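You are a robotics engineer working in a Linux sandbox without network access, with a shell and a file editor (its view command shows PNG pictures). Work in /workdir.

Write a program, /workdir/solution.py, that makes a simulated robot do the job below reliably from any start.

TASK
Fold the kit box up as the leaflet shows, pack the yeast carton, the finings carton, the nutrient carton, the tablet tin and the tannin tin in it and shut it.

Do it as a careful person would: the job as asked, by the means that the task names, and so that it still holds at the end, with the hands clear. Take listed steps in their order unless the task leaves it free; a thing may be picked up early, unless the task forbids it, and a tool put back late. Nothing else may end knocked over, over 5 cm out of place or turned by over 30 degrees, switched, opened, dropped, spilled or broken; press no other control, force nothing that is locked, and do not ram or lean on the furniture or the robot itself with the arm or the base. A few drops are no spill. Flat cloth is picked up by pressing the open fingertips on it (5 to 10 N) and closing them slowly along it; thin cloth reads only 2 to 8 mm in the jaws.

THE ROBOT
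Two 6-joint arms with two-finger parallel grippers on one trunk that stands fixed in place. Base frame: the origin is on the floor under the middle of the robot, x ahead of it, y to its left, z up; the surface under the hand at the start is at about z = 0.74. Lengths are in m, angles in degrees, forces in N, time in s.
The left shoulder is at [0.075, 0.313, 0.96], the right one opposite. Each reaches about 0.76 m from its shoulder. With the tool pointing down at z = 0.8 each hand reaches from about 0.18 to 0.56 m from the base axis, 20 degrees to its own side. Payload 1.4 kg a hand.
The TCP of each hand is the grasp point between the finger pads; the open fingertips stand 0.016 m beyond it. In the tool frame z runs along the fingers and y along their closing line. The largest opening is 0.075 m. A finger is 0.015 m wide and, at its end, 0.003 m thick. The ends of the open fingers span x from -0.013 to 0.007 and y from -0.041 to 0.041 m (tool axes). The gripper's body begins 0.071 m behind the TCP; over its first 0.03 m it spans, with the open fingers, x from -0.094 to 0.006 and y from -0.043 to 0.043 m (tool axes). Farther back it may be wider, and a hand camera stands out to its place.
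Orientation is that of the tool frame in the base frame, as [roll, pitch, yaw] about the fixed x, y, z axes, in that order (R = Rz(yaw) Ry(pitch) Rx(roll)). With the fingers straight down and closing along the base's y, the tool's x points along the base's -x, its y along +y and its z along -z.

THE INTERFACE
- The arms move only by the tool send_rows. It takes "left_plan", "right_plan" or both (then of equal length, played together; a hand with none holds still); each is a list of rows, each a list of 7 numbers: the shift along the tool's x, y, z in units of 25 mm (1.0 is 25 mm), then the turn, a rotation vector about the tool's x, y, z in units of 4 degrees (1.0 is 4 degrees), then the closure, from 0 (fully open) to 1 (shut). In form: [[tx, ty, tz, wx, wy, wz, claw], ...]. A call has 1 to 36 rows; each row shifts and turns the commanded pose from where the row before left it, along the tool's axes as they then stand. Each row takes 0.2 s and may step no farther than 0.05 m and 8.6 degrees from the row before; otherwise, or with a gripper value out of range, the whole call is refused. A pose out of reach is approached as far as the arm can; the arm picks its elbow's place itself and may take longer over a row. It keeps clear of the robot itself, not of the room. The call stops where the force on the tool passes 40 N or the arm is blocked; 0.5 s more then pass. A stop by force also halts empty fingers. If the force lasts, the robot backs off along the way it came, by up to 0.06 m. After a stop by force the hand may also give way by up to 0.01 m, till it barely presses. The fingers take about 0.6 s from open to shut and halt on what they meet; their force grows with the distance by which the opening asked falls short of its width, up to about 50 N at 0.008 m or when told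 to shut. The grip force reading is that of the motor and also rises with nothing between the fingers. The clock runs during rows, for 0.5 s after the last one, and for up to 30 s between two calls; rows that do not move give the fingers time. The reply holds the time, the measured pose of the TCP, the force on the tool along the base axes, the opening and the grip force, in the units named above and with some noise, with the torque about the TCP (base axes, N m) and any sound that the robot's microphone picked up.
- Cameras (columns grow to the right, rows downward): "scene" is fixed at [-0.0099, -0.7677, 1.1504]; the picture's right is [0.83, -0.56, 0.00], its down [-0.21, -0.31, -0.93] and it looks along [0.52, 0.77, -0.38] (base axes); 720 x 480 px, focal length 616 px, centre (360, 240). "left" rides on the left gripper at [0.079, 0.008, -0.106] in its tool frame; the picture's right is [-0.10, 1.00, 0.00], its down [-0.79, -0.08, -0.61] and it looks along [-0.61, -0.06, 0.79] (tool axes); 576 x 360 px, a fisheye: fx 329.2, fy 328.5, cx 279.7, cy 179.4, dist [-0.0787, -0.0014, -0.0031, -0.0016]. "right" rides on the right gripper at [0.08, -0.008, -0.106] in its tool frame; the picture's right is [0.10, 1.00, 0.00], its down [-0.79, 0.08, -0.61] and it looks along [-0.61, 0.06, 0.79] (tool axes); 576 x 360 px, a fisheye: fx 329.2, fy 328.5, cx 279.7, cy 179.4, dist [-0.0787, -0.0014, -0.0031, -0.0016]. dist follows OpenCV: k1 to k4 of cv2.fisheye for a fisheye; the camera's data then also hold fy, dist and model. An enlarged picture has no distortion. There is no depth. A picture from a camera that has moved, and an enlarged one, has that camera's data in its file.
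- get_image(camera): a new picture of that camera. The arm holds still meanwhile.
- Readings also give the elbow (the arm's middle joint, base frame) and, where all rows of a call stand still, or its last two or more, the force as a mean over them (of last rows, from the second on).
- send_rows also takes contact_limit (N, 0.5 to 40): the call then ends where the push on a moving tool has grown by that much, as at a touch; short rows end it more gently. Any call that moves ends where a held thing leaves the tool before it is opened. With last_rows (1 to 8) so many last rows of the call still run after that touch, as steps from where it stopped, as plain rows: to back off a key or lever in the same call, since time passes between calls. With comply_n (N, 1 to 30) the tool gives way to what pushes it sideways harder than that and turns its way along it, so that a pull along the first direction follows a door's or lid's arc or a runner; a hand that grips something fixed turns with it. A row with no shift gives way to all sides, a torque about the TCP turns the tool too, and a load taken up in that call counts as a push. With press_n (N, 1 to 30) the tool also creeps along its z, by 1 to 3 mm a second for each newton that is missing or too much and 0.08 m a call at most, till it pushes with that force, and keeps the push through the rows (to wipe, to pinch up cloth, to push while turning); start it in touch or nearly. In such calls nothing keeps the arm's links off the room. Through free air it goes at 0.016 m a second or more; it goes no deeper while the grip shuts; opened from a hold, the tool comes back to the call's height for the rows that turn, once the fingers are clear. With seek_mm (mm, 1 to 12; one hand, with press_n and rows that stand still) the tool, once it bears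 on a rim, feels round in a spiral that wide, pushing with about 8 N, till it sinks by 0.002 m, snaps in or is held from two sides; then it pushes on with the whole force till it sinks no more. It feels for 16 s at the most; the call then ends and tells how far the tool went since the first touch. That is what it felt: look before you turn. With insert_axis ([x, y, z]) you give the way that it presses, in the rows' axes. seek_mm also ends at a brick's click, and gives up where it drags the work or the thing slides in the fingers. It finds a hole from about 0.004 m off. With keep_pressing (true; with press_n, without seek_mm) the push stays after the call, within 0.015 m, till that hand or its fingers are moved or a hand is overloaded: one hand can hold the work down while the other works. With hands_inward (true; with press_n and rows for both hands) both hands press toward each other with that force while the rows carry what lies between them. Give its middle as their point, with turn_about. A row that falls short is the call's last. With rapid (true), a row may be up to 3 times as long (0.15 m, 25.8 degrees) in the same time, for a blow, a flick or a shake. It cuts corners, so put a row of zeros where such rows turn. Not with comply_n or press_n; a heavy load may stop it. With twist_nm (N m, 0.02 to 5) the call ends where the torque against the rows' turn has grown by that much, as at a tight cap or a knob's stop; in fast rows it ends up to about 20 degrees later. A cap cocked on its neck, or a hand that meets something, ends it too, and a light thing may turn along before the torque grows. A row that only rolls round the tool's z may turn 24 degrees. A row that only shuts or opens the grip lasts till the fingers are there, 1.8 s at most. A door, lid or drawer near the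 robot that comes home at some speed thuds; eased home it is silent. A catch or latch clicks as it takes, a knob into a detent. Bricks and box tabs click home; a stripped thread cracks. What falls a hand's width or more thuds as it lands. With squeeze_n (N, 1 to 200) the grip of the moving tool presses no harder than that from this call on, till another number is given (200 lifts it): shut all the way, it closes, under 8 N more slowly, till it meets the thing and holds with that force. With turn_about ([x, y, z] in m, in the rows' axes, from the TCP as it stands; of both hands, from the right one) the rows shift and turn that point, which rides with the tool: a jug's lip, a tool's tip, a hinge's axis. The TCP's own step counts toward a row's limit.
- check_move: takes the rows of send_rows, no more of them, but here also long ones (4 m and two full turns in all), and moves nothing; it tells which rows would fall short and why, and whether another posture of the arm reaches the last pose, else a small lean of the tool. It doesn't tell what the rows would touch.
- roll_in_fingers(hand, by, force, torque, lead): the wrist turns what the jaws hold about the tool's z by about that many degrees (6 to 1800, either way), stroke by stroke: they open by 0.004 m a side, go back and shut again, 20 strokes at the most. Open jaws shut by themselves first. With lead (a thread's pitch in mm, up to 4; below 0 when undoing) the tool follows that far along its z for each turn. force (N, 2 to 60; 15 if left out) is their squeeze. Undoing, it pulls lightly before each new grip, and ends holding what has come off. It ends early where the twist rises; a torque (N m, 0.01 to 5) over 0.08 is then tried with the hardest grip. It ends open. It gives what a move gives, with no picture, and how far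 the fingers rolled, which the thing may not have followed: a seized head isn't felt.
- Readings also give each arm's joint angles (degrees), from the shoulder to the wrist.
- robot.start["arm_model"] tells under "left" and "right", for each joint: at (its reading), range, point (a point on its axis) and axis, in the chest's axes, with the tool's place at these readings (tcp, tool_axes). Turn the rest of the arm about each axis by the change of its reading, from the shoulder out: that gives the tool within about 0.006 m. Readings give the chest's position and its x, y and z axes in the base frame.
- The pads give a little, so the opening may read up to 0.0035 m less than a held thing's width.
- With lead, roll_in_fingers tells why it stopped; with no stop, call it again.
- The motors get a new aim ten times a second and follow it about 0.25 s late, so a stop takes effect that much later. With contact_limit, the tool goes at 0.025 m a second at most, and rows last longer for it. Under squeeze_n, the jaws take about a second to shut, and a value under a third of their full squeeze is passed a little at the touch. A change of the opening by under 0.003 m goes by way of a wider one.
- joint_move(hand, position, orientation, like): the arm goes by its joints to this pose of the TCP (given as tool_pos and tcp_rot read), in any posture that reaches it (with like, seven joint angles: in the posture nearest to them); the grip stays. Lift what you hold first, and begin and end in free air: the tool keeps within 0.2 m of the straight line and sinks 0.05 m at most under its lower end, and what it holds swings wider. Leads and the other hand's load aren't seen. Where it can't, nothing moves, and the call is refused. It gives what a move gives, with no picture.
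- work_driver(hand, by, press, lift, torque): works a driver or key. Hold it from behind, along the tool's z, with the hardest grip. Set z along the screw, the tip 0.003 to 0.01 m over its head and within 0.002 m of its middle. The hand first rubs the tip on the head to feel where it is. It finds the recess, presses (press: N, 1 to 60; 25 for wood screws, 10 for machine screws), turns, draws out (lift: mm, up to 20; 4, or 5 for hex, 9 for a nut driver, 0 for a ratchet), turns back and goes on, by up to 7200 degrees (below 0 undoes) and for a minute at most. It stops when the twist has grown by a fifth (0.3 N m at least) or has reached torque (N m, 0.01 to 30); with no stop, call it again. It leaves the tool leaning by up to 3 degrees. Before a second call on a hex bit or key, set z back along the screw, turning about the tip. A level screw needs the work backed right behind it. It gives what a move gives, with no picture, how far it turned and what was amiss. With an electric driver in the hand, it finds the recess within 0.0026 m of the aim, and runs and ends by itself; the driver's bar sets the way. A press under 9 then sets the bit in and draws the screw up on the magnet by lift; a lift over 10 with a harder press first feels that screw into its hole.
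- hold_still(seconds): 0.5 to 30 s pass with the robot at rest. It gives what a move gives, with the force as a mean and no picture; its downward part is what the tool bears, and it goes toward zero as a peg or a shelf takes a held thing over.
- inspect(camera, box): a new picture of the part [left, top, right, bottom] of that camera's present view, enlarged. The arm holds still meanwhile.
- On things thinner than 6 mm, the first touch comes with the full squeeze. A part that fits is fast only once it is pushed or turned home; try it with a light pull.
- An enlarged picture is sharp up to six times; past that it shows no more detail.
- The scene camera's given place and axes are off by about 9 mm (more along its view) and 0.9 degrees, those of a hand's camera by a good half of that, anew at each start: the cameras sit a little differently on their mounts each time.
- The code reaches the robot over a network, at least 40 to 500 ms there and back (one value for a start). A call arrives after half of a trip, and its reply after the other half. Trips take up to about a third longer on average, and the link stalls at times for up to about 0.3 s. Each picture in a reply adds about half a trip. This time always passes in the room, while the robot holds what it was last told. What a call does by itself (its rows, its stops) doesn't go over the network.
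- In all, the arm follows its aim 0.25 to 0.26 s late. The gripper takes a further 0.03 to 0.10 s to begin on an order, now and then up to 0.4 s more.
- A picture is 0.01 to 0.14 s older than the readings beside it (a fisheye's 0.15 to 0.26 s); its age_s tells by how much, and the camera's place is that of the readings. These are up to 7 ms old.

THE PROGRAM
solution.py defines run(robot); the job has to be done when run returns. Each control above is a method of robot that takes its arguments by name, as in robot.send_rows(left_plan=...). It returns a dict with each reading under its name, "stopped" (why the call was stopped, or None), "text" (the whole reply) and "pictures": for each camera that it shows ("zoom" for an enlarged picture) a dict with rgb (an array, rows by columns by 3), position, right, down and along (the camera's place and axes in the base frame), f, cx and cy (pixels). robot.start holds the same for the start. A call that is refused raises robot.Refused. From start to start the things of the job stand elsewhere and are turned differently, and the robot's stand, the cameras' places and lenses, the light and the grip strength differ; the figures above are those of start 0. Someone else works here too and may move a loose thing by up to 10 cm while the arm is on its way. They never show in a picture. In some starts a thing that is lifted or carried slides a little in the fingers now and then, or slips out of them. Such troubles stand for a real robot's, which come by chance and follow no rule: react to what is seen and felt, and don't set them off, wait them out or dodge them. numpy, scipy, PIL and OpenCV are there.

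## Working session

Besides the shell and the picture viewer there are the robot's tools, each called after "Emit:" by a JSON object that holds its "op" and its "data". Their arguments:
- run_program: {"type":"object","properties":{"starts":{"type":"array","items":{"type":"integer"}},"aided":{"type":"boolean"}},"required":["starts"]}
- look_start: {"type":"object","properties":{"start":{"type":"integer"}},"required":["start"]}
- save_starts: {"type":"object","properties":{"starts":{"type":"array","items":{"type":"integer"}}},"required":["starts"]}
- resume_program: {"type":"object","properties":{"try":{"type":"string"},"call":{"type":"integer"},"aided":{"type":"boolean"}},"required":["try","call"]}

Start 0 reads:
clock: 0.0
left_tool_pos: [0.24, 0.4872, 0.9809]
left_tcp_rot: [-179.5, 0.1, -179.1]
left_ft_force: [0.5, 0.0, -0.7]
left_torque: [0.0, -0.03, 0.02]
left_opening: 0.0752
left_finger_force: 0.1
left_joint angles: [-40.3, 4.6, 0.0, 99.5, 76.1, 89.5, -39.4]
left_elbow: [0.09, 0.3278, 1.2247]
right_tool_pos: [0.3164, -0.1018, 0.9824]
right_tcp_rot: [178.6, 0.4, -179.0]
right_ft_force: [0.3, 0.9, -0.3]
right_torque: [0.02, -0.03, 0.01]
right_opening: 0.0752
right_finger_force: 0.0
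right_joint angles: [33.1, 18.6, 0.0, 82.3, 78.1, 89.1, 32.0]
right_elbow: [0.1478, -0.2422, 1.2104]
chest position: [-0.0001, -0.0001, 0.96]
chest axes: [[1.0, 0.0, 0.0], [0.0, 1.0, 0.0], [0.0, 0.0, 1.0]]
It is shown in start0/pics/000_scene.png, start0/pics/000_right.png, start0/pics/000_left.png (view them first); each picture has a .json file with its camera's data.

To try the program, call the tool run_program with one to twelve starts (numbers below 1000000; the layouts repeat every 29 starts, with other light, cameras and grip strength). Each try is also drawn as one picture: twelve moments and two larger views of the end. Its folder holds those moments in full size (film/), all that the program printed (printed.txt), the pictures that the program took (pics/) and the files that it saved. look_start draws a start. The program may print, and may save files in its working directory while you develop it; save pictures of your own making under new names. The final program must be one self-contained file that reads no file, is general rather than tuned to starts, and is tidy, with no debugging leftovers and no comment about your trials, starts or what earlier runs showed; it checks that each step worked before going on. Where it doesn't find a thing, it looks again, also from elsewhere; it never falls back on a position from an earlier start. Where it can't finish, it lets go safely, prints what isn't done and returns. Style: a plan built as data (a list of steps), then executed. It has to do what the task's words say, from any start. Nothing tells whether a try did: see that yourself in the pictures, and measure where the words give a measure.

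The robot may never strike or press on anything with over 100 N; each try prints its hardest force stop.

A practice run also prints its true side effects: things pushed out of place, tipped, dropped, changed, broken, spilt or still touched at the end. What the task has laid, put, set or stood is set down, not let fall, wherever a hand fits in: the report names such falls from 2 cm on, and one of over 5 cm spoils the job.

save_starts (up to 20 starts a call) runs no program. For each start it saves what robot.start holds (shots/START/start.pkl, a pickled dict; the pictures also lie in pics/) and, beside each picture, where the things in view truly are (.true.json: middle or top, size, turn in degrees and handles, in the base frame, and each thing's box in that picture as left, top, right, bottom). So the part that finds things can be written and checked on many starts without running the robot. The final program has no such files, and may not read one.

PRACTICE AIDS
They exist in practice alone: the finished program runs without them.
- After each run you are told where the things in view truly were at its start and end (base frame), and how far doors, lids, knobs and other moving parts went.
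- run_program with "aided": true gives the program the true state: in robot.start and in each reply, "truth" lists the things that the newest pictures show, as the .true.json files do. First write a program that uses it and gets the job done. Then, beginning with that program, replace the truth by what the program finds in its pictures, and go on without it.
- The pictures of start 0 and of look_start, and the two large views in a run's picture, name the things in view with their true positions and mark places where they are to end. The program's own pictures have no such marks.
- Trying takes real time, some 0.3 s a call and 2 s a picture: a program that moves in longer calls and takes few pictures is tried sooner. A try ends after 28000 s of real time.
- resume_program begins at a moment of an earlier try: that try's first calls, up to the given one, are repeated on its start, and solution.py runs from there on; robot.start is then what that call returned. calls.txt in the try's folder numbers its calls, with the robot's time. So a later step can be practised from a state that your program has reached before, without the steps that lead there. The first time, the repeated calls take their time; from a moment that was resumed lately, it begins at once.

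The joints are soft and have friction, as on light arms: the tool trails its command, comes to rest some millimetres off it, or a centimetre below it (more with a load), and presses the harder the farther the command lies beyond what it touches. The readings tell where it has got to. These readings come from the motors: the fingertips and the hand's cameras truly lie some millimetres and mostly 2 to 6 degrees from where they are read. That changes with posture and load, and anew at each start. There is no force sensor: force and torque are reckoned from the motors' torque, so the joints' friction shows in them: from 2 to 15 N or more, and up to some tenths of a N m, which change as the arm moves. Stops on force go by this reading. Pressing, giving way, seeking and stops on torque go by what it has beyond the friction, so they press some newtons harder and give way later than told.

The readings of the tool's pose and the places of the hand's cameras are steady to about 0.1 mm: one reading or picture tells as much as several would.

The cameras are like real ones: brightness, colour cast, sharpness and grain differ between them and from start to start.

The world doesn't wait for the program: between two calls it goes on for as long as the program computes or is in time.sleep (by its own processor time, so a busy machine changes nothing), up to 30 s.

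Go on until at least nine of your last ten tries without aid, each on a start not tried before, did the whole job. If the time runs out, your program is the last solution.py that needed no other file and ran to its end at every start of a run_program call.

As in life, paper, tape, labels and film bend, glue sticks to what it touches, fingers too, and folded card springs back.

```bash
cd /workdir; ls -laR . | head -50; cat start0/pics/*.json; nproc; free -g; python3 -c "import cv2, scipy, numpy; print(cv2.__version__, scipy.__version__, numpy.__version__)"
```

```text
.:
total 16
drwxr-xr-x  4 agent agent 4096 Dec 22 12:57 .
drwxr-xr-x 22 root  root  4096 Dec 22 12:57 ..
drwxr-xr-x  2 agent agent 4096 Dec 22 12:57 pics
drwxr-xr-x  3 agent agent 4096 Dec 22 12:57 start0

./pics:
total 8
drwxr-xr-x 2 agent agent 4096 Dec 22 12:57 .
drwxr-xr-x 4 agent agent 4096 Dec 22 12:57 ..

./start0:
total 12
drwxr-xr-x 3 agent agent 4096 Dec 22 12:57 .
drwxr-xr-x 4 agent agent 4096 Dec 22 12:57 ..
drwxr-xr-x 2 agent agent 4096 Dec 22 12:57 pics

./start0/pics:
total 976
drwxr-xr-x 2 agent agent   4096 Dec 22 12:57 .
drwxr-xr-x 3 agent agent   4096 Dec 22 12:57 ..
-rw-r--r-- 1 agent agent    275 Jan  1  1970 000_left.json
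-rw-r--r-- 1 agent agent 272446 Jan  1  1970 000_left.png
-rw-r--r-- 1 agent agent    277 Jan  1  1970 000_right.json
-rw-r--r-- 1 agent agent 279514 Jan  1  1970 000_right.png
-rw-r--r-- 1 agent agent    199 Jan  1  1970 000_scene.json
-rw-r--r-- 1 agent agent 420652 Jan  1  1970 000_scene.png
{"position": [0.1591, 0.4943, 1.0862], "right": [0.0825, 0.9966, -0.009], "down": [0.7877, -0.0596, 0.6132], "along": [0.6104, -0.0577, -0.79], "f": 329.2, "cx": 279.7, "cy": 179.4, "fy": 328.5, "dist": [-0.0787, -0.0014, -0.0031, -0.0016], "model": "fisheye", "age_s": 0.19}{"position": [0.2367, -0.1141, 1.0874], "right": [-0.1159, 0.993, 0.0227], "down": [0.7821, 0.0772, 0.6184], "along": [0.6122, 0.0895, -0.7856], "f": 329.2, "cx": 279.7, "cy": 179.4, "fy": 328.5, "dist": [-0.0787, -0.0014, -0.0031, -0.0016], "model": "fisheye", "age_s": 0.233}{"position": [-0.0099, -0.7677, 1.1504], "right": [0.8271, -0.562, 0.0], "down": [-0.2109, -0.3104, -0.9269], "along": [0.5209, 0.7667, -0.3753], "f": 615.7, "cx": 360.0, "cy": 240.0, "age_s": 0.078}2
               total        used        free      shared  buff/cache   available
Mem:               3           0           3           0           0           3
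Swap:              0           0           0
4.12.0 1.16.1 2.3.5
```

View /workdir/start0/pics/000_scene.png

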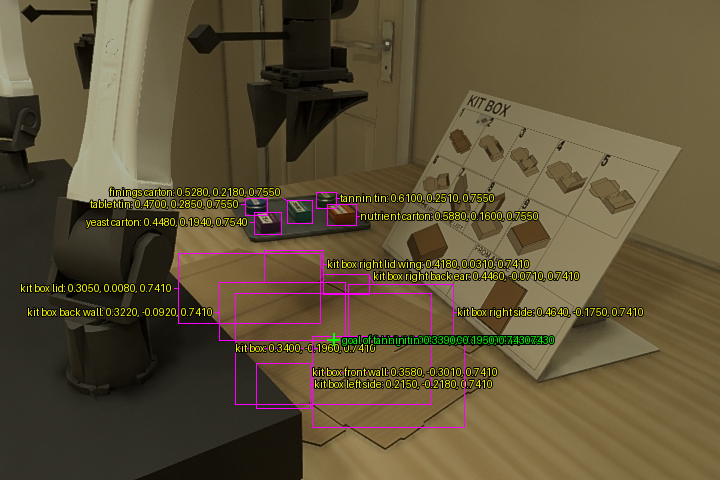

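View /workdir/start0/pics/000_right.png

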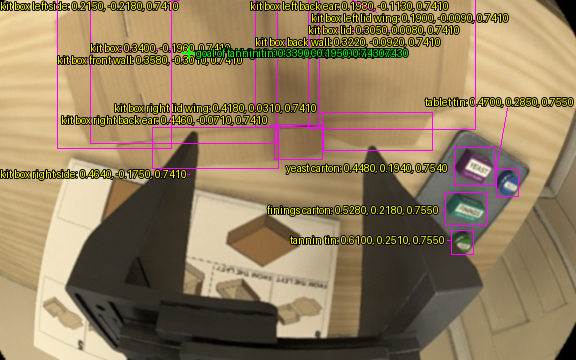

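View /workdir/start0/pics/000_left.png

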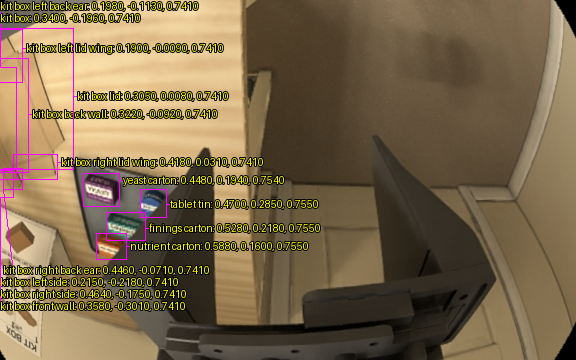

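Emit:
{"op": "save_starts", "data": {"starts": [0,1,2,3,4,5,6,7,8,9,10,11,12,13,14,15,16,17,18,19]}}

```text
shots/0: start.pkl, pics/000_scene.true.json, pics/000_right.true.json, pics/000_left.true.json
shots/1: start.pkl, pics/000_scene.true.json, pics/000_right.true.json, pics/000_left.true.json
shots/2: start.pkl, pics/000_scene.true.json, pics/000_right.true.json, pics/000_left.true.json
shots/3: start.pkl, pics/000_scene.true.json, pics/000_right.true.json, pics/000_left.true.json
shots/4: start.pkl, pics/000_scene.true.json, pics/000_right.true.json, pics/000_left.true.json
shots/5: start.pkl, pics/000_scene.true.json, pics/000_right.true.json, pics/000_left.true.json
shots/6: start.pkl, pics/000_scene.true.json, pics/000_right.true.json, pics/000_left.true.json
shots/7: start.pkl, pics/000_scene.true.json, pics/000_right.true.json, pics/000_left.true.json
shots/8: start.pkl, pics/000_scene.true.json, pics/000_right.true.json, pics/000_left.true.json
shots/9: start.pkl, pics/000_scene.true.json, pics/000_right.true.json, pics/000_left.true.json
shots/10: start.pkl, pics/000_scene.true.json, pics/000_right.true.json, pics/000_left.true.json
shots/11: start.pkl, pics/000_scene.true.json, pics/000_right.true.json, pics/000_left.true.json
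shots/12: start.pkl, pics/000_scene.true.json, pics/000_right.true.json, pics/000_left.true.json
shots/13: start.pkl, pics/000_scene.true.json, pics/000_right.true.json, pics/000_left.true.json
shots/14: start.pkl, pics/000_scene.true.json, pics/000_right.true.json, pics/000_left.true.json
shots/15: start.pkl, pics/000_scene.true.json, pics/000_right.true.json, pics/000_left.true.json
shots/16: start.pkl, pics/000_scene.true.json, pics/000_right.true.json, pics/000_left.true.json
shots/17: start.pkl, pics/000_scene.true.json, pics/000_right.true.json, pics/000_left.true.json
shots/18: start.pkl, pics/000_scene.true.json, pics/000_right.true.json, pics/000_left.true.json
shots/19: start.pkl, pics/000_scene.true.json, pics/000_right.true.json, pics/000_left.true.json
```

```bash
cd /workdir; ls -R . | head -60
```

```text
.:
pics
shots
start0

./pics:

./shots:
0
1
10
11
12
13
14
15
16
17
18
19
2
3
4
5
6
7
8
9

./shots/0:
pics
start.pkl

./shots/0/pics:
000_left.json
000_left.png
000_left.true.json
000_right.json
000_right.png
000_right.true.json
000_scene.json
000_scene.png
000_scene.true.json

./shots/1:
pics
start.pkl

./shots/1/pics:
000_left.json
000_left.png
000_left.true.json
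000_right.json
000_right.png
000_right.true.json
000_scene.json
000_scene.png
000_scene.true.json

./shots/10:
```

```bash
cd /workdir; cat shots/0/pics/000_scene.true.json; echo; python3 -c "
import pickle
s=pickle.load(open('shots/0/start.pkl','rb'))
for k,v in s.items():
    if k=='pictures':
        for c,p in v.items(): print(c,{a:(b.shape if hasattr(b,'shape') and a=='rgb' else b) for a,b in p.items()})
    else: print(k,v)
"
```

```text
{"time_s": 0.0, "things": [{"name": "kit box", "centre": [0.34, -0.196, 0.741], "size": [0.203, 0.163, 0.003], "yaw": 10.0, "tilt": 0, "foot_top_z": [0.74, 0.743], "box": [235, 293, 431, 404]}, {"name": "yeast carton", "centre": [0.448, 0.194, 0.754], "size": [0.055, 0.036, 0.02], "yaw": 77.0, "tilt": 0, "foot_top_z": [0.744, 0.764], "box": [254, 212, 281, 234]}, {"name": "kit box inside", "top": [0.339, -0.195, 0.743], "size": [0.176, 0.126], "yaw": 10.0}, {"name": "finings carton", "centre": [0.528, 0.218, 0.755], "size": [0.07, 0.03, 0.022], "yaw": 77.0, "tilt": 0, "foot_top_z": [0.744, 0.766], "box": [287, 200, 312, 223]}, {"name": "nutrient carton", "centre": [0.588, 0.16, 0.755], "size": [0.05, 0.04, 0.022], "yaw": 77.0, "tilt": 0, "foot_top_z": [0.744, 0.766], "box": [327, 204, 356, 225]}, {"name": "tablet tin", "centre": [0.47, 0.285, 0.755], "size": [0.04, 0.04, 0.022], "yaw": 77.0, "tilt": 0, "foot_top_z": [0.744, 0.766], "box": [245, 198, 267, 215]}, {"name": "tannin tin", "centre": [0.61, 0.251, 0.755], "size": [0.04, 0.04, 0.022], "yaw": 77.0, "tilt": 0, "foot_top_z": [0.744, 0.766], "box": [316, 192, 336, 208]}, {"name": "kit box back wall", "centre": [0.322, -0.092, 0.741], "moves": "turns", "axis": [0.99, 0.17, 0.0], "pivot": [0.326, -0.116, 0.741], "now": -0.0, "shut_open": [90.0, 0.0], "box": [219, 282, 345, 340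]}, {"name": "kit box lid", "centre": [0.305, 0.008, 0.741], "moves": "turns", "axis": [0.99, 0.17, 0.0], "pivot": [0.318, -0.068, 0.741], "now": 0.0, "shut_open": [90.0, 0.0], "box": [178, 253, 320, 323]}, {"name": "kit box left back ear", "centre": [0.198, -0.113, 0.741], "handles": [[0.204, -0.091, 0.741]], "moves": "turns", "axis": [0.99, 0.17, 0.0], "pivot": [0.202, -0.141, 0.741], "now": 0.0, "shut_open": [90.0, 0.0]}, {"name": "kit box right back ear", "centre": [0.446, -0.071, 0.741], "handles": [[0.438, -0.051, 0.741]], "moves": "turns", "axis": [0.99, 0.17, 0.0], "pivot": [0.452, -0.098, 0.741], "now": 0.0, "shut_open": [90.0, 0.0], "box": [323, 274, 369, 294]}, {"name": "kit box left side", "centre": [0.215, -0.218, 0.741], "moves": "turns", "axis": [-0.17, 0.99, 0.0], "pivot": [0.24, -0.213, 0.741], "now": 0.0, "shut_open": [90.0, 0.0], "box": [256, 363, 310, 408]}, {"name": "kit box left lid wing", "centre": [0.19, -0.009, 0.741], "handles": [[0.174, 0.0, 0.741]], "moves": "turns", "axis": [-0.17, 0.99, 0.0], "pivot": [0.209, -0.008, 0.741], "now": 0.0, "shut_open": [90.0, 0.0]}, {"name": "kit box right side", "centre": [0.464, -0.175, 0.741], "moves": "turns", "axis": [0.17, -0.99, 0.0], "pivot": [0.44, -0.179, 0.741], "now": 0.0, "shut_open": [90.0, 0.0], "box": [348, 284, 453, 336]}, {"name": "kit box right lid wing", "centre": [0.418, 0.031, 0.741], "handles": [[0.431, 0.044, 0.741]], "moves": "turns", "axis": [0.17, -0.99, 0.0], "pivot": [0.4, 0.024, 0.741], "now": 0.0, "shut_open": [90.0, 0.0], "box": [264, 250, 323, 282]}, {"name": "kit box front wall", "centre": [0.358, -0.301, 0.741], "moves": "turns", "axis": [-0.99, -0.17, 0.0], "pivot": [0.354, -0.277, 0.741], "now": -0.0, "shut_open": [90.0, 0.0], "box": [312, 336, 464, 427]}]}
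stopped None
text clock: 0.0
left_tool_pos: [0.24, 0.4872, 0.9809]
left_tcp_rot: [-179.5, 0.1, -179.1]
left_ft_force: [0.5, 0.0, -0.7]
left_torque: [0.0, -0.03, 0.02]
left_opening: 0.0752
left_finger_force: 0.1
left_joint angles: [-40.3, 4.6, 0.0, 99.5, 76.1, 89.5, -39.4]
left_elbow: [0.09, 0.3278, 1.2247]
right_tool_pos: [0.3164, -0.1018, 0.9824]
right_tcp_rot: [178.6, 0.4, -179.0]
right_ft_force: [0.3, 0.9, -0.3]
right_torque: [0.02, -0.03, 0.01]
right_opening: 0.0752
right_finger_force: 0.0
right_joint angles: [33.1, 18.6, 0.0, 82.3, 78.1, 89.1, 32.0]
right_elbow: [0.1478, -0.2422, 1.2104]
chest position: [-0.0001, -0.0001, 0.96]
chest axes: [[1.0, 0.0, 0.0], [0.0, 1.0, 0.0], [0.0, 0.0, 1.0]]
clock 0.0
left_tool_pos [0.24, 0.4872, 0.9809]
left_tcp_rot [-179.5, 0.1, -179.1]
left_ft_force [0.5, 0.0, -0.7]
left_torque [0.0, -0.03, 0.02]
left_opening 0.0752
left_finger_force 0.1
left_joint angles [-40.3, 4.6, 0.0, 99.5, 76.1, 89.5, -39.4]
left_elbow [0.09, 0.3278, 1.2247]
right_tool_pos [0.3164, -0.1018, 0.9824]
right_tcp_rot [178.6, 0.4, -179.0]
right_ft_force [0.3, 0.9, -0.3]
right_torque [0.02, -0.03, 0.01]
right_opening 0.0752
right_finger_force 0.0
right_joint angles [33.1, 18.6, 0.0, 82.3, 78.1, 89.1, 32.0]
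right_elbow [0.1478, -0.2422, 1.2104]
chest position [-0.0001, -0.0001, 0.96]
chest axes [[1.0, 0.0, 0.0], [0.0, 1.0, 0.0], [0.0, 0.0, 1.0]]
scene {'position': array([-0.0099, -0.7677,  1.1504]), 'right': array([ 0.8271, -0.562 ,  0.    ]), 'down': array([-0.2109, -0.3104, -0.9269]), 'along': array([ 0.5209,  0.7667, -0.3753]), 'f': 615.7, 'cx': 360.0, 'cy': 240.0, 'age_s': 0.078, 'rgb': (480, 720, 3)}
right {'position': array([ 0.2367, -0.1141,  1.0874]), 'right': array([-0.1159,  0.993 ,  0.0227]), 'down': array([0.7821, 0.0772, 0.6184]), 'along': array([ 0.6122,  0.0895, -0.7856]), 'f': 329.2, 'cx': 279.7, 'cy': 179.4, 'fy': 328.5, 'dist': array([-0.0787, -0.0014, -0.0031, -0.0016]), 'model': 'fisheye', 'age_s': 0.233, 'rgb': (360, 576, 3)}
left {'position': array([0.1591, 0.4943, 1.0862]), 'right': array([ 0.0825,  0.9966, -0.009 ]), 'down': array([ 0.7877, -0.0596,  0.6132]), 'along': array([ 0.6104, -0.0577, -0.79  ]), 'f': 329.2, 'cx': 279.7, 'cy': 179.4, 'fy': 328.5, 'dist': array([-0.0787, -0.0014, -0.0031, -0.0016]), 'model': 'fisheye', 'age_s': 0.19, 'rgb': (360, 576, 3)}
arm_model {'left': {'at': [-40.25, 4.63, 0.0, 99.54, 76.1, 89.55, -39.38], 'range': [[-148.0, 173.0], [-88.0, 118.0], [0.0, 0.0], [2.0, 175.0], [-88.0, 88.0], [2.0, 178.0], [-118.0, 118.0]], 'point': [[0.06, 0.3, -0.0409], [0.0753, 0.3129, 0.0], [0.0753, 0.3129, 0.0], [0.0915, 0.3267, 0.2631], [0.284, 0.4896, 0.2614], [0.3139, 0.515, 0.1872], [0.2838, 0.4891, 0.1521]], 'axis': [[0.0, 0.0, -1.0], [-0.6462, 0.7632, 0.0], [0.0, 0.0, 0.0], [-0.6462, 0.7632, 0.0], [-0.6462, 0.7632, 0.0], [0.7632, 0.6462, -0.0046], [-0.0016, 0.009, 1.0]], 'slides': [False, False, False, False, False, False, False], 'tcp': [0.24, 0.4873, 0.021], 'tool_axes': [[-0.9999, -0.0153, -0.0015], [-0.0153, 0.9998, -0.009], [0.0016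, -0.009, -1.0]]}, 'right': {'at': [33.07, 18.55, 0.0, 82.34, 78.06, 89.06, 32.02], 'range': [[-148.0, 173.0], [-88.0, 118.0], [0.0, 0.0], [2.0, 175.0], [-88.0, 88.0], [2.0, 178.0], [-118.0, 118.0]], 'point': [[0.06, -0.3, -0.0409], [0.0767, -0.2891, 0.0], [0.0767, -0.2891, 0.0], [0.1471, -0.2432, 0.2503], [0.3583, -0.1058, 0.2629], [0.3925, -0.0835, 0.1896], [0.3596, -0.1042, 0.1536]], 'axis': [[0.0, 0.0, 1.0], [-0.5456, 0.838, 0.0], [0.0, 0.0, 0.0], [-0.5456, 0.838, 0.0], [-0.5456, 0.838, 0.0], [-0.8379, -0.5455, -0.0183], [0.0064, 0.0237, -0.9997]], 'slides': [False, False, False, False, False, False, False], 'tcp': [0.3165, -0.1019, 0.0224], 'tool_axes': [[-0.9998, -0.0183, -0.0068], [-0.0184, 0.9996, 0.0236], [0.0064, 0.0237, -0.9997]]}}
```

View /workdir/shots/0/pics/000_scene.png

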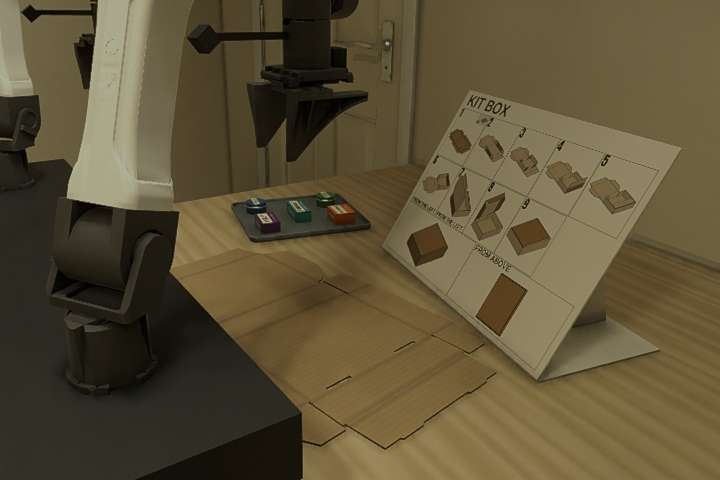

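```bash
cd /workdir; cat > solution.py <<'EOF'
def run(robot):
    print([m for m in dir(robot) if not m.startswith('_')])
    print(robot.start.get('truth'))
    r=robot.inspect(camera='scene', box=[380,80,690,390])
    print(r['text'])
    for box in ([420,95,540,185],[500,120,650,220],[400,150,520,240],[470,170,590,260],[390,200,550,340]):
        r=robot.inspect(camera='scene', box=box)
    r=robot.inspect(camera='scene', box=[170,230,510,460])
    print({k:(v if k!='rgb' else v.shape) for k,v in r['pictures']['zoom'].items()})
    print(r.keys())
    print(r.get('truth'))
EOF
python3 - <<'EOF'
import json,glob
for s in range(20):
    th={}
    for c in ('scene','right','left'):
        for t in json.load(open(f'/workdir/shots/{s}/pics/000_{c}.true.json'))['things']:
            th[t['name']]=t
    b=th['kit box']
    print(s,b['centre'],b['size'],b['yaw'],th['kit box inside']['size'],[ (n.split()[0],th[n]['centre'][:2],th[n]['size'],th[n]['yaw']) for n in th if not n.startswith('kit')])
EOF
```

```text
0 [0.34, -0.196, 0.741] [0.203, 0.163, 0.003] 10.0 [0.176, 0.126] [('yeast', [0.448, 0.194], [0.055, 0.036, 0.02], 77.0), ('finings', [0.528, 0.218], [0.07, 0.03, 0.022], 77.0), ('nutrient', [0.588, 0.16], [0.05, 0.04, 0.022], 77.0), ('tablet', [0.47, 0.285], [0.04, 0.04, 0.022], 77.0), ('tannin', [0.61, 0.251], [0.04, 0.04, 0.022], 77.0)]
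1 [0.412, -0.04, 0.741] [0.203, 0.163, 0.003] 179.0 [0.176, 0.126] [('yeast', [0.472, 0.225], [0.055, 0.036, 0.02], 170.0), ('finings', [0.443, 0.303], [0.07, 0.03, 0.022], 170.0), ('nutrient', [0.498, 0.367], [0.05, 0.04, 0.022], 170.0), ('tablet', [0.379, 0.242], [0.04, 0.04, 0.022], 170.0), ('tannin', [0.405, 0.384], [0.04, 0.04, 0.022], 170.0), ('goods', [0.443, 0.303], [0.2, 0.23, 0.012], 170.0)]
2 [0.294, -0.079, 0.741] [0.203, 0.163, 0.003] -167.0 [0.176, 0.126] [('yeast', [0.286, 0.257], [0.055, 0.036, 0.02], 63.0), ('finings', [0.369, 0.262], [0.07, 0.03, 0.022], 63.0), ('nutrient', [0.415, 0.192], [0.05, 0.04, 0.022], 63.0), ('tablet', [0.328, 0.341], [0.04, 0.04, 0.022], 63.0), ('tannin', [0.457, 0.276], [0.04, 0.04, 0.022], 63.0), ('goods', [0.369, 0.262], [0.2, 0.23, 0.012], 63.0)]
3 [0.391, -0.335, 0.741] [0.203, 0.163, 0.003] 8.0 [0.176, 0.126] [('yeast', [0.525, 0.106], [0.055, 0.036, 0.02], -174.0), ('finings', [0.475, 0.173], [0.07, 0.03, 0.022], -174.0), ('nutrient', [0.509, 0.249], [0.05, 0.04, 0.022], -174.0), ('tablet', [0.431, 0.096], [0.04, 0.04, 0.022], -174.0), ('tannin', [0.415, 0.239], [0.04, 0.04, 0.022], -174.0)]
4 [0.454, -0.101, 0.741] [0.203, 0.163, 0.003] -179.0 [0.176, 0.126] [('yeast', [0.423, 0.4], [0.055, 0.036, 0.02], -19.0), ('finings', [0.44, 0.318], [0.07, 0.03, 0.022], -19.0), ('nutrient', [0.377, 0.263], [0.05, 0.04, 0.022], -19.0), ('tablet', [0.512, 0.37], [0.04, 0.04, 0.022], -19.0), ('tannin', [0.466, 0.233], [0.04, 0.04, 0.022], -19.0)]
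5 [0.402, -0.283, 0.741] [0.203, 0.163, 0.003] 177.0 [0.176, 0.126] [('yeast', [0.449, 0.094], [0.055, 0.036, 0.02], -105.0), ('finings', [0.369, 0.073], [0.07, 0.03, 0.022], -105.0), ('nutrient', [0.311, 0.132], [0.05, 0.04, 0.022], -105.0), ('tablet', [0.425, 0.004], [0.04, 0.04, 0.022], -105.0), ('tannin', [0.286, 0.042], [0.04, 0.04, 0.022], -105.0)]
6 [0.301, -0.288, 0.741] [0.203, 0.163, 0.003] 172.0 [0.176, 0.126] [('yeast', [0.479, 0.107], [0.055, 0.036, 0.02], 161.0), ('finings', [0.462, 0.189], [0.07, 0.03, 0.022], 161.0), ('nutrient', [0.525, 0.243], [0.05, 0.04, 0.022], 161.0), ('tablet', [0.39, 0.137], [0.04, 0.04, 0.022], 161.0), ('tannin', [0.436, 0.274], [0.04, 0.04, 0.022], 161.0)]
7 [0.476, -0.212, 0.741] [0.203, 0.163, 0.003] -174.0 [0.176, 0.126] [('yeast', [0.537, 0.094], [0.055, 0.036, 0.02], 130.0), ('finings', [0.566, 0.172], [0.07, 0.03, 0.022], 130.0), ('nutrient', [0.648, 0.185], [0.05, 0.04, 0.022], 130.0), ('tablet', [0.477, 0.166], [0.04, 0.04, 0.022], 130.0), ('tannin', [0.588, 0.258], [0.04, 0.04, 0.022], 130.0)]
8 [0.346, -0.168, 0.741] [0.203, 0.163, 0.003] 177.0 [0.176, 0.126] [('yeast', [0.406, 0.272], [0.055, 0.036, 0.02], 48.0), ('finings', [0.488, 0.255], [0.07, 0.03, 0.022], 48.0), ('nutrient', [0.513, 0.176], [0.05, 0.04, 0.022], 48.0), ('tablet', [0.469, 0.342], [0.04, 0.04, 0.022], 48.0), ('tannin', [0.576, 0.246], [0.04, 0.04, 0.022], 48.0)]
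9 [0.331, -0.194, 0.741] [0.203, 0.163, 0.003] 154.0 [0.176, 0.126] [('yeast', [0.433, 0.175], [0.055, 0.036, 0.02], 45.0), ('finings', [0.514, 0.154], [0.07, 0.03, 0.022], 45.0), ('nutrient', [0.535, 0.073], [0.05, 0.04, 0.022], 45.0), ('tablet', [0.5, 0.242], [0.04, 0.04, 0.022], 45.0), ('tannin', [0.602, 0.14], [0.04, 0.04, 0.022], 45.0), ('goods', [0.514, 0.154], [0.2, 0.23, 0.012], 45.0)]
10 [0.277, -0.329, 0.741] [0.203, 0.163, 0.003] 4.0 [0.176, 0.126] [('yeast', [0.431, 0.064], [0.055, 0.036, 0.02], 167.0), ('finings', [0.406, 0.144], [0.07, 0.03, 0.022], 167.0), ('nutrient', [0.463, 0.204], [0.05, 0.04, 0.022], 167.0), ('tablet', [0.339, 0.085], [0.04, 0.04, 0.022], 167.0), ('tannin', [0.371, 0.225], [0.04, 0.04, 0.022], 167.0)]
11 [0.427, -0.236, 0.741] [0.203, 0.163, 0.003] -160.0 [0.176, 0.126] [('yeast', [0.477, 0.034], [0.055, 0.036, 0.02], 128.0), ('finings', [0.508, 0.112], [0.07, 0.03, 0.022], 128.0), ('nutrient', [0.591, 0.123], [0.05, 0.04, 0.022], 128.0), ('tablet', [0.42, 0.108], [0.04, 0.04, 0.022], 128.0), ('tannin', [0.533, 0.197], [0.04, 0.04, 0.022], 128.0)]
12 [0.392, -0.08, 0.741] [0.203, 0.163, 0.003] 173.0 [0.176, 0.126] [('yeast', [0.502, 0.306], [0.055, 0.036, 0.02], -12.0), ('finings', [0.528, 0.227], [0.07, 0.03, 0.022], -12.0), ('nutrient', [0.472, 0.165], [0.05, 0.04, 0.022], -12.0), ('tablet', [0.594, 0.287], [0.04, 0.04, 0.022], -12.0), ('tannin', [0.564, 0.146], [0.04, 0.04, 0.022], -12.0)]
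13 [0.36, -0.288, 0.741] [0.203, 0.163, 0.003] -163.0 [0.176, 0.126] [('yeast', [0.464, 0.177], [0.055, 0.036, 0.02], -120.0), ('finings', [0.381, 0.176], [0.07, 0.03, 0.022], -120.0), ('nutrient', [0.339, 0.248], [0.05, 0.04, 0.022], -120.0), ('tablet', [0.418, 0.095], [0.04, 0.04, 0.022], -120.0), ('tannin', [0.293, 0.166], [0.04, 0.04, 0.022], -120.0), ('goods', [0.381, 0.176], [0.2, 0.23, 0.012], -120.0)]
14 [0.307, -0.121, 0.741] [0.203, 0.163, 0.003] -165.0 [0.176, 0.126] [('yeast', [0.271, 0.138], [0.055, 0.036, 0.02], 148.0), ('finings', [0.273, 0.221], [0.07, 0.03, 0.022], 148.0), ('nutrient', [0.346, 0.26], [0.05, 0.04, 0.022], 148.0), ('tablet', [0.191, 0.187], [0.04, 0.04, 0.022], 148.0), ('tannin', [0.266, 0.31], [0.04, 0.04, 0.022], 148.0), ('goods', [0.273, 0.221], [0.2, 0.23, 0.012], 148.0)]
15 [0.434, -0.269, 0.741] [0.203, 0.163, 0.003] 175.0 [0.176, 0.126] [('yeast', [0.58, 0.083], [0.055, 0.036, 0.02], 153.0), ('finings', [0.575, 0.167], [0.07, 0.03, 0.022], 153.0), ('nutrient', [0.645, 0.212], [0.05, 0.04, 0.022], 153.0), ('tablet', [0.496, 0.126], [0.04, 0.04, 0.022], 153.0), ('tannin', [0.561, 0.254], [0.04, 0.04, 0.022], 153.0)]
16 [0.414, -0.171, 0.741] [0.203, 0.163, 0.003] 165.0 [0.176, 0.126] [('yeast', [0.408, 0.117], [0.055, 0.036, 0.02], 137.0), ('finings', [0.426, 0.198], [0.07, 0.03, 0.022], 137.0), ('nutrient', [0.506, 0.222], [0.05, 0.04, 0.022], 137.0), ('tablet', [0.339, 0.181], [0.04, 0.04, 0.022], 137.0), ('tannin', [0.437, 0.286], [0.04, 0.04, 0.022], 137.0), ('goods', [0.426, 0.198], [0.2, 0.23, 0.012], 137.0)]
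17 [0.462, -0.195, 0.741] [0.203, 0.163, 0.003] -180.0 [0.176, 0.126] [('yeast', [0.547, 0.346], [0.055, 0.036, 0.02], 20.0), ('finings', [0.611, 0.292], [0.07, 0.03, 0.022], 20.0), ('nutrient', [0.595, 0.21], [0.05, 0.04, 0.022], 20.0), ('tablet', [0.636, 0.377], [0.04, 0.04, 0.022], 20.0), ('tannin', [0.684, 0.241], [0.04, 0.04, 0.022], 20.0)]
18 [0.334, -0.183, 0.741] [0.203, 0.163, 0.003] 171.0 [0.176, 0.126] [('yeast', [0.348, 0.28], [0.055, 0.036, 0.02], -39.0), ('finings', [0.335, 0.198], [0.07, 0.03, 0.022], -39.0), ('nutrient', [0.257, 0.169], [0.05, 0.04, 0.022], -39.0), ('tablet', [0.42, 0.221], [0.04, 0.04, 0.022], -39.0), ('tannin', [0.33, 0.109], [0.04, 0.04, 0.022], -39.0), ('goods', [0.335, 0.198], [0.2, 0.23, 0.012], -39.0)]
19 [0.408, -0.305, 0.741] [0.203, 0.163, 0.003] -162.0 [0.176, 0.126] [('yeast', [0.503, 0.168], [0.055, 0.036, 0.02], -7.0), ('finings', [0.536, 0.091], [0.07, 0.03, 0.022], -7.0), ('nutrient', [0.486, 0.025], [0.05, 0.04, 0.022], -7.0), ('tablet', [0.596, 0.156], [0.04, 0.04, 0.022], -7.0), ('tannin', [0.579, 0.013], [0.04, 0.04, 0.022], -7.0)]
```

Emit:
{"op": "run_program", "data": {"starts": [0], "aided": true}}

```text
start 0: the program ran to its end; ended at 1 s after 7 calls; force stops 0; side effects: none; picture: runs/002_start0/film.png
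truly, at the start (base frame, m): kit box middle [0.34, -0.196, 0.741], turned 10.0 degrees; yeast carton middle [0.448, 0.194, 0.754], turned 77.0 degrees; kit box inside top [0.339, -0.195, 0.743], turned 10.0 degrees; finings carton middle [0.528, 0.218, 0.755], turned 77.0 degrees; nutrient carton middle [0.588, 0.16, 0.755], turned 77.0 degrees; tablet tin middle [0.47, 0.285, 0.755], turned 77.0 degrees; tannin tin middle [0.61, 0.251, 0.755], turned 77.0 degrees; kit box back wall middle [0.322, -0.092, 0.741], turned to -0.0 degrees (shut 90.0, open 0.0); kit box lid middle [0.305, 0.008, 0.741], turned to 0.0 degrees (shut 90.0, open 0.0); kit box left back ear middle [0.198, -0.113, 0.741], turned to 0.0 degrees (shut 90.0, open 0.0); kit box right back ear middle [0.446, -0.071, 0.741], turned to 0.0 degrees (shut 90.0, open 0.0); kit box left side middle [0.215, -0.218, 0.741], turned to 0.0 degrees (shut 90.0, open 0.0); kit box left lid wing middle [0.19, -0.009, 0.741], turned to 0.0 degrees (shut 90.0, open 0.0); kit box right side middle [0.464, -0.175, 0.741], turned to 0.0 degrees (shut 90.0, open 0.0); kit box right lid wing middle [0.418, 0.031, 0.741], turned to 0.0 degrees (shut 90.0, open 0.0); kit box front wall middle [0.358, -0.301, 0.741], turned to -0.0 degrees (shut 90.0, open 0.0)
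truly, at the end (base frame, m): kit box middle [0.34, -0.196, 0.741], turned 10.0 degrees; yeast carton middle [0.448, 0.194, 0.754], turned 77.0 degrees; kit box inside top [0.339, -0.195, 0.743], turned 10.0 degrees; finings carton middle [0.528, 0.218, 0.755], turned 77.0 degrees; nutrient carton middle [0.588, 0.16, 0.755], turned 77.0 degrees; tablet tin middle [0.47, 0.285, 0.755], turned 77.0 degrees; tannin tin middle [0.61, 0.251, 0.755], turned 77.0 degrees; kit box back wall middle [0.322, -0.092, 0.741], turned to -0.0 degrees (shut 90.0, open 0.0); kit box lid middle [0.305, 0.008, 0.741], turned to 0.0 degrees (shut 90.0, open 0.0); kit box left back ear middle [0.198, -0.113, 0.741], turned to 0.0 degrees (shut 90.0, open 0.0); kit box right back ear middle [0.446, -0.071, 0.741], turned to 0.0 degrees (shut 90.0, open 0.0); kit box left side middle [0.215, -0.218, 0.741], turned to 0.0 degrees (shut 90.0, open 0.0); kit box left lid wing middle [0.19, -0.009, 0.741], turned to 0.0 degrees (shut 90.0, open 0.0); kit box right side middle [0.464, -0.175, 0.741], turned to 0.0 degrees (shut 90.0, open 0.0); kit box right lid wing middle [0.418, 0.031, 0.741], turned to 0.0 degrees (shut 90.0, open 0.0); kit box front wall middle [0.358, -0.301, 0.741], turned to -0.0 degrees (shut 90.0, open 0.0)
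truly, parts that move: kit box back wall turns from 90 (shut) to 0 (open) degrees: -0 at the start, -0 to -0 on the way, -0 at the end; kit box lid turns from 90 (shut) to 0 (open) degrees: 0 at the start, 0 to 0 on the way, 0 at the end; kit box left back ear turns from 90 (shut) to 0 (open) degrees: 0 at the start, 0 to 0 on the way, 0 at the end; kit box right back ear turns from 90 (shut) to 0 (open) degrees: 0 at the start, 0 to 0 on the way, 0 at the end; kit box left side turns from 90 (shut) to 0 (open) degrees: 0 at the start, 0 to 0 on the way, 0 at the end; kit box left lid wing turns from 90 (shut) to 0 (open) degrees: 0 at the start, 0 to 0 on the way, 0 at the end; kit box right side turns from 90 (shut) to 0 (open) degrees: 0 at the start, 0 to 0 on the way, 0 at the end; kit box right lid wing turns from 90 (shut) to 0 (open) degrees: 0 at the start, 0 to 0 on the way, 0 at the end
': 77.0, 'tilt': 0, 'foot_top_z': [0.744, 0.764]}, {'name': 'kit box inside', 'top': [0.339, -0.195, 0.743], 'size': [0.176, 0.126], 'yaw': 10.0}, {'name': 'finings carton', 'centre': [0.528, 0.218, 0.755], 'size': [0.07, 0.03, 0.022], 'yaw': 77.0, 'tilt': 0, 'foot_top_z': [0.744, 0.766]}, {'name': 'nutrient carton', 'centre': [0.588, 0.16, 0.755], 'size': [0.05, 0.04, 0.022], 'yaw': 77.0, 'tilt': 0, 'foot_top_z': [0.744, 0.766]}, {'name': 'tablet tin', 'centre': [0.47, 0.285, 0.755], 'size': [0.04, 0.04, 0.022], 'yaw': 77.0, 'tilt': 0, 'foot_top_z': [0.744, 0.766]}, {'name': 'tannin tin', 'centre': [0.61, 0.251, 0.755], 'size': [0.04, 0.04, 0.022], 'yaw': 77.0, 'tilt': 0, 'foot_top_z': [0.744, 0.766]}, {'name': 'kit box back wall', 'centre': [0.322, -0.092, 0.741], 'moves': 'turns', 'axis': [0.99, 0.17, 0.0], 'pivot': [0.326, -0.116, 0.741], 'now': -0.0, 'shut_open': [90.0, 0.0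]}, {'name': 'kit box lid', 'centre': [0.305, 0.008, 0.741], 'moves': 'turns', 'axis': [0.99, 0.17, 0.0], 'pivot': [0.318, -0.068, 0.741], 'now': 0.0, 'shut_open': [90.0, 0.0]}, {'name': 'kit box left back ear', 'centre': [0.198, -0.113, 0.741], 'handles': [[0.204, -0.091, 0.741]], 'moves': 'turns', 'axis': [0.99, 0.17, 0.0], 'pivot': [0.202, -0.141, 0.741], 'now': 0.0, 'shut_open': [90.0, 0.0]}, {'name': 'kit box right back ear', 'centre': [0.446, -0.071, 0.741], 'handles': [[0.438, -0.051, 0.741]], 'moves': 'turns', 'axis': [0.99, 0.17, 0.0], 'pivot': [0.452, -0.098, 0.741], 'now': 0.0, 'shut_open': [90.0, 0.0]}, {'name': 'kit box left side', 'centre': [0.215, -0.218, 0.741], 'moves': 'turns', 'axis': [-0.17, 0.99, 0.0], 'pivot': [0.24, -0.213, 0.741], 'now': 0.0, 'shut_open': [90.0, 0.0]}, {'name': 'kit box left lid wing', 'centre': [0.19, -0.009, 0.741], 'handles': [[0.174, 0.0, 0.741]], 'moves': 'turns', 'axis': [-0.17, 0.99, 0.0], 'pivot': [0.209, -0.008, 0.741], 'now': 0.0, 'shut_open': [90.0, 0.0]}, {'name': 'kit box right side', 'centre': [0.464, -0.175, 0.741], 'moves': 'turns', 'axis': [0.17, -0.99, 0.0], 'pivot': [0.44, -0.179, 0.741], 'now': 0.0, 'shut_open': [90.0, 0.0]}, {'name': 'kit box right lid wing', 'centre': [0.418, 0.031, 0.741], 'handles': [[0.431, 0.044, 0.741]], 'moves': 'turns', 'axis': [0.17, -0.99, 0.0], 'pivot': [0.4, 0.024, 0.741], 'now': 0.0, 'shut_open': [90.0, 0.0]}, {'name': 'kit box front wall', 'centre': [0.358, -0.301, 0.741], 'moves': 'turns', 'axis': [-0.99, -0.17, 0.0], 'pivot': [0.354, -0.277, 0.741], 'now': -0.0, 'shut_open': [90.0, 0.0]}]
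```

```bash
cd /workdir; ls -R runs | head -60; cut -c1-600 runs/002_start0/printed.txt | head -40; cat runs/002_start0/calls.txt
```

```text
runs:
002_start0

runs/002_start0:
calls.txt
film
film.png
pics
printed.txt
solution.py

runs/002_start0/film:
00_0s.png
01_0s.png
02_0s.png
03_0s.png
04_0s.png
05_0s.png
06_1s.png
07_1s.png
08_1s.png
09_1s.png
10_1s.png
11_1s.png

runs/002_start0/pics:
000_left.json
000_left.png
000_right.json
000_right.png
000_scene.json
000_scene.png
001_zoom.json
001_zoom.png
002_zoom.json
002_zoom.png
003_zoom.json
003_zoom.png
004_zoom.json
004_zoom.png
005_zoom.json
005_zoom.png
006_zoom.json
006_zoom.png
007_zoom.json
007_zoom.png
['Refused', 'start']
[{'name': 'kit box', 'centre': [0.34, -0.196, 0.741], 'size': [0.203, 0.163, 0.003], 'yaw': 10.0, 'tilt': 0, 'foot_top_z': [0.74, 0.743]}, {'name': 'yeast carton', 'centre': [0.448, 0.194, 0.754], 'size': [0.055, 0.036, 0.02], 'yaw': 77.0, 'tilt': 0, 'foot_top_z': [0.744, 0.764]}, {'name': 'kit box inside', 'top': [0.339, -0.195, 0.743], 'size': [0.176, 0.126], 'yaw': 10.0}, {'name': 'finings carton', 'centre': [0.528, 0.218, 0.755], 'size': [0.07, 0.03, 0.022], 'yaw': 77.0, 'tilt': 0, 'foot_top_z': [0.744, 0.766]}, {'name': 'nutrient carton', 'centre': [0.588, 0.16, 0.755], 'size': [0.05, 0.0
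1.55 times; it has an f, cx and cy of its own
{'position': array([-0.0099, -0.7677,  1.1504]), 'right': array([ 0.8271, -0.562 ,  0.    ]), 'down': array([-0.2109, -0.3104, -0.9269]), 'along': array([ 0.5209,  0.7667, -0.3753]), 'f': 1284.9, 'cx': 401.7, 'cy': 20.9, 'age_s': 0.094, 'rgb': (480, 720, 3)}
dict_keys(['stopped', 'text', '2.09 times; it has an f, cx and cy of its own', 'truth', 'pictures'])
[{'name': 'kit box', 'centre': [0.34, -0.196, 0.741], 'size': [0.203, 0.163, 0.003], 'yaw': 10.0, 'tilt': 0, 'foot_top_z': [0.74, 0.743]}, {'name': 'yeast carton', 'centre': [0.448, 0.194, 0.754], 'size': [0.055, 0.036, 0.02], 'yaw': 77.0, 'tilt': 0, 'foot_top_z': [0.744, 0.764]}, {'name': 'kit box inside', 'top': [0.339, -0.195, 0.743], 'size': [0.176, 0.126], 'yaw': 10.0}, {'name': 'finings carton', 'centre': [0.528, 0.218, 0.755], 'size': [0.07, 0.03, 0.022], 'yaw': 77.0, 'tilt': 0, 'foot_top_z': [0.744, 0.766]}, {'name': 'nutrient carton', 'centre': [0.588, 0.16, 0.755], 'size': [0.05, 0.0
1 0.1 s inspect
2 0.3 s inspect
3 0.5 s inspect
4 0.6 s inspect
5 0.8 s inspect
6 1.0 s inspect
7 1.2 s inspect
```

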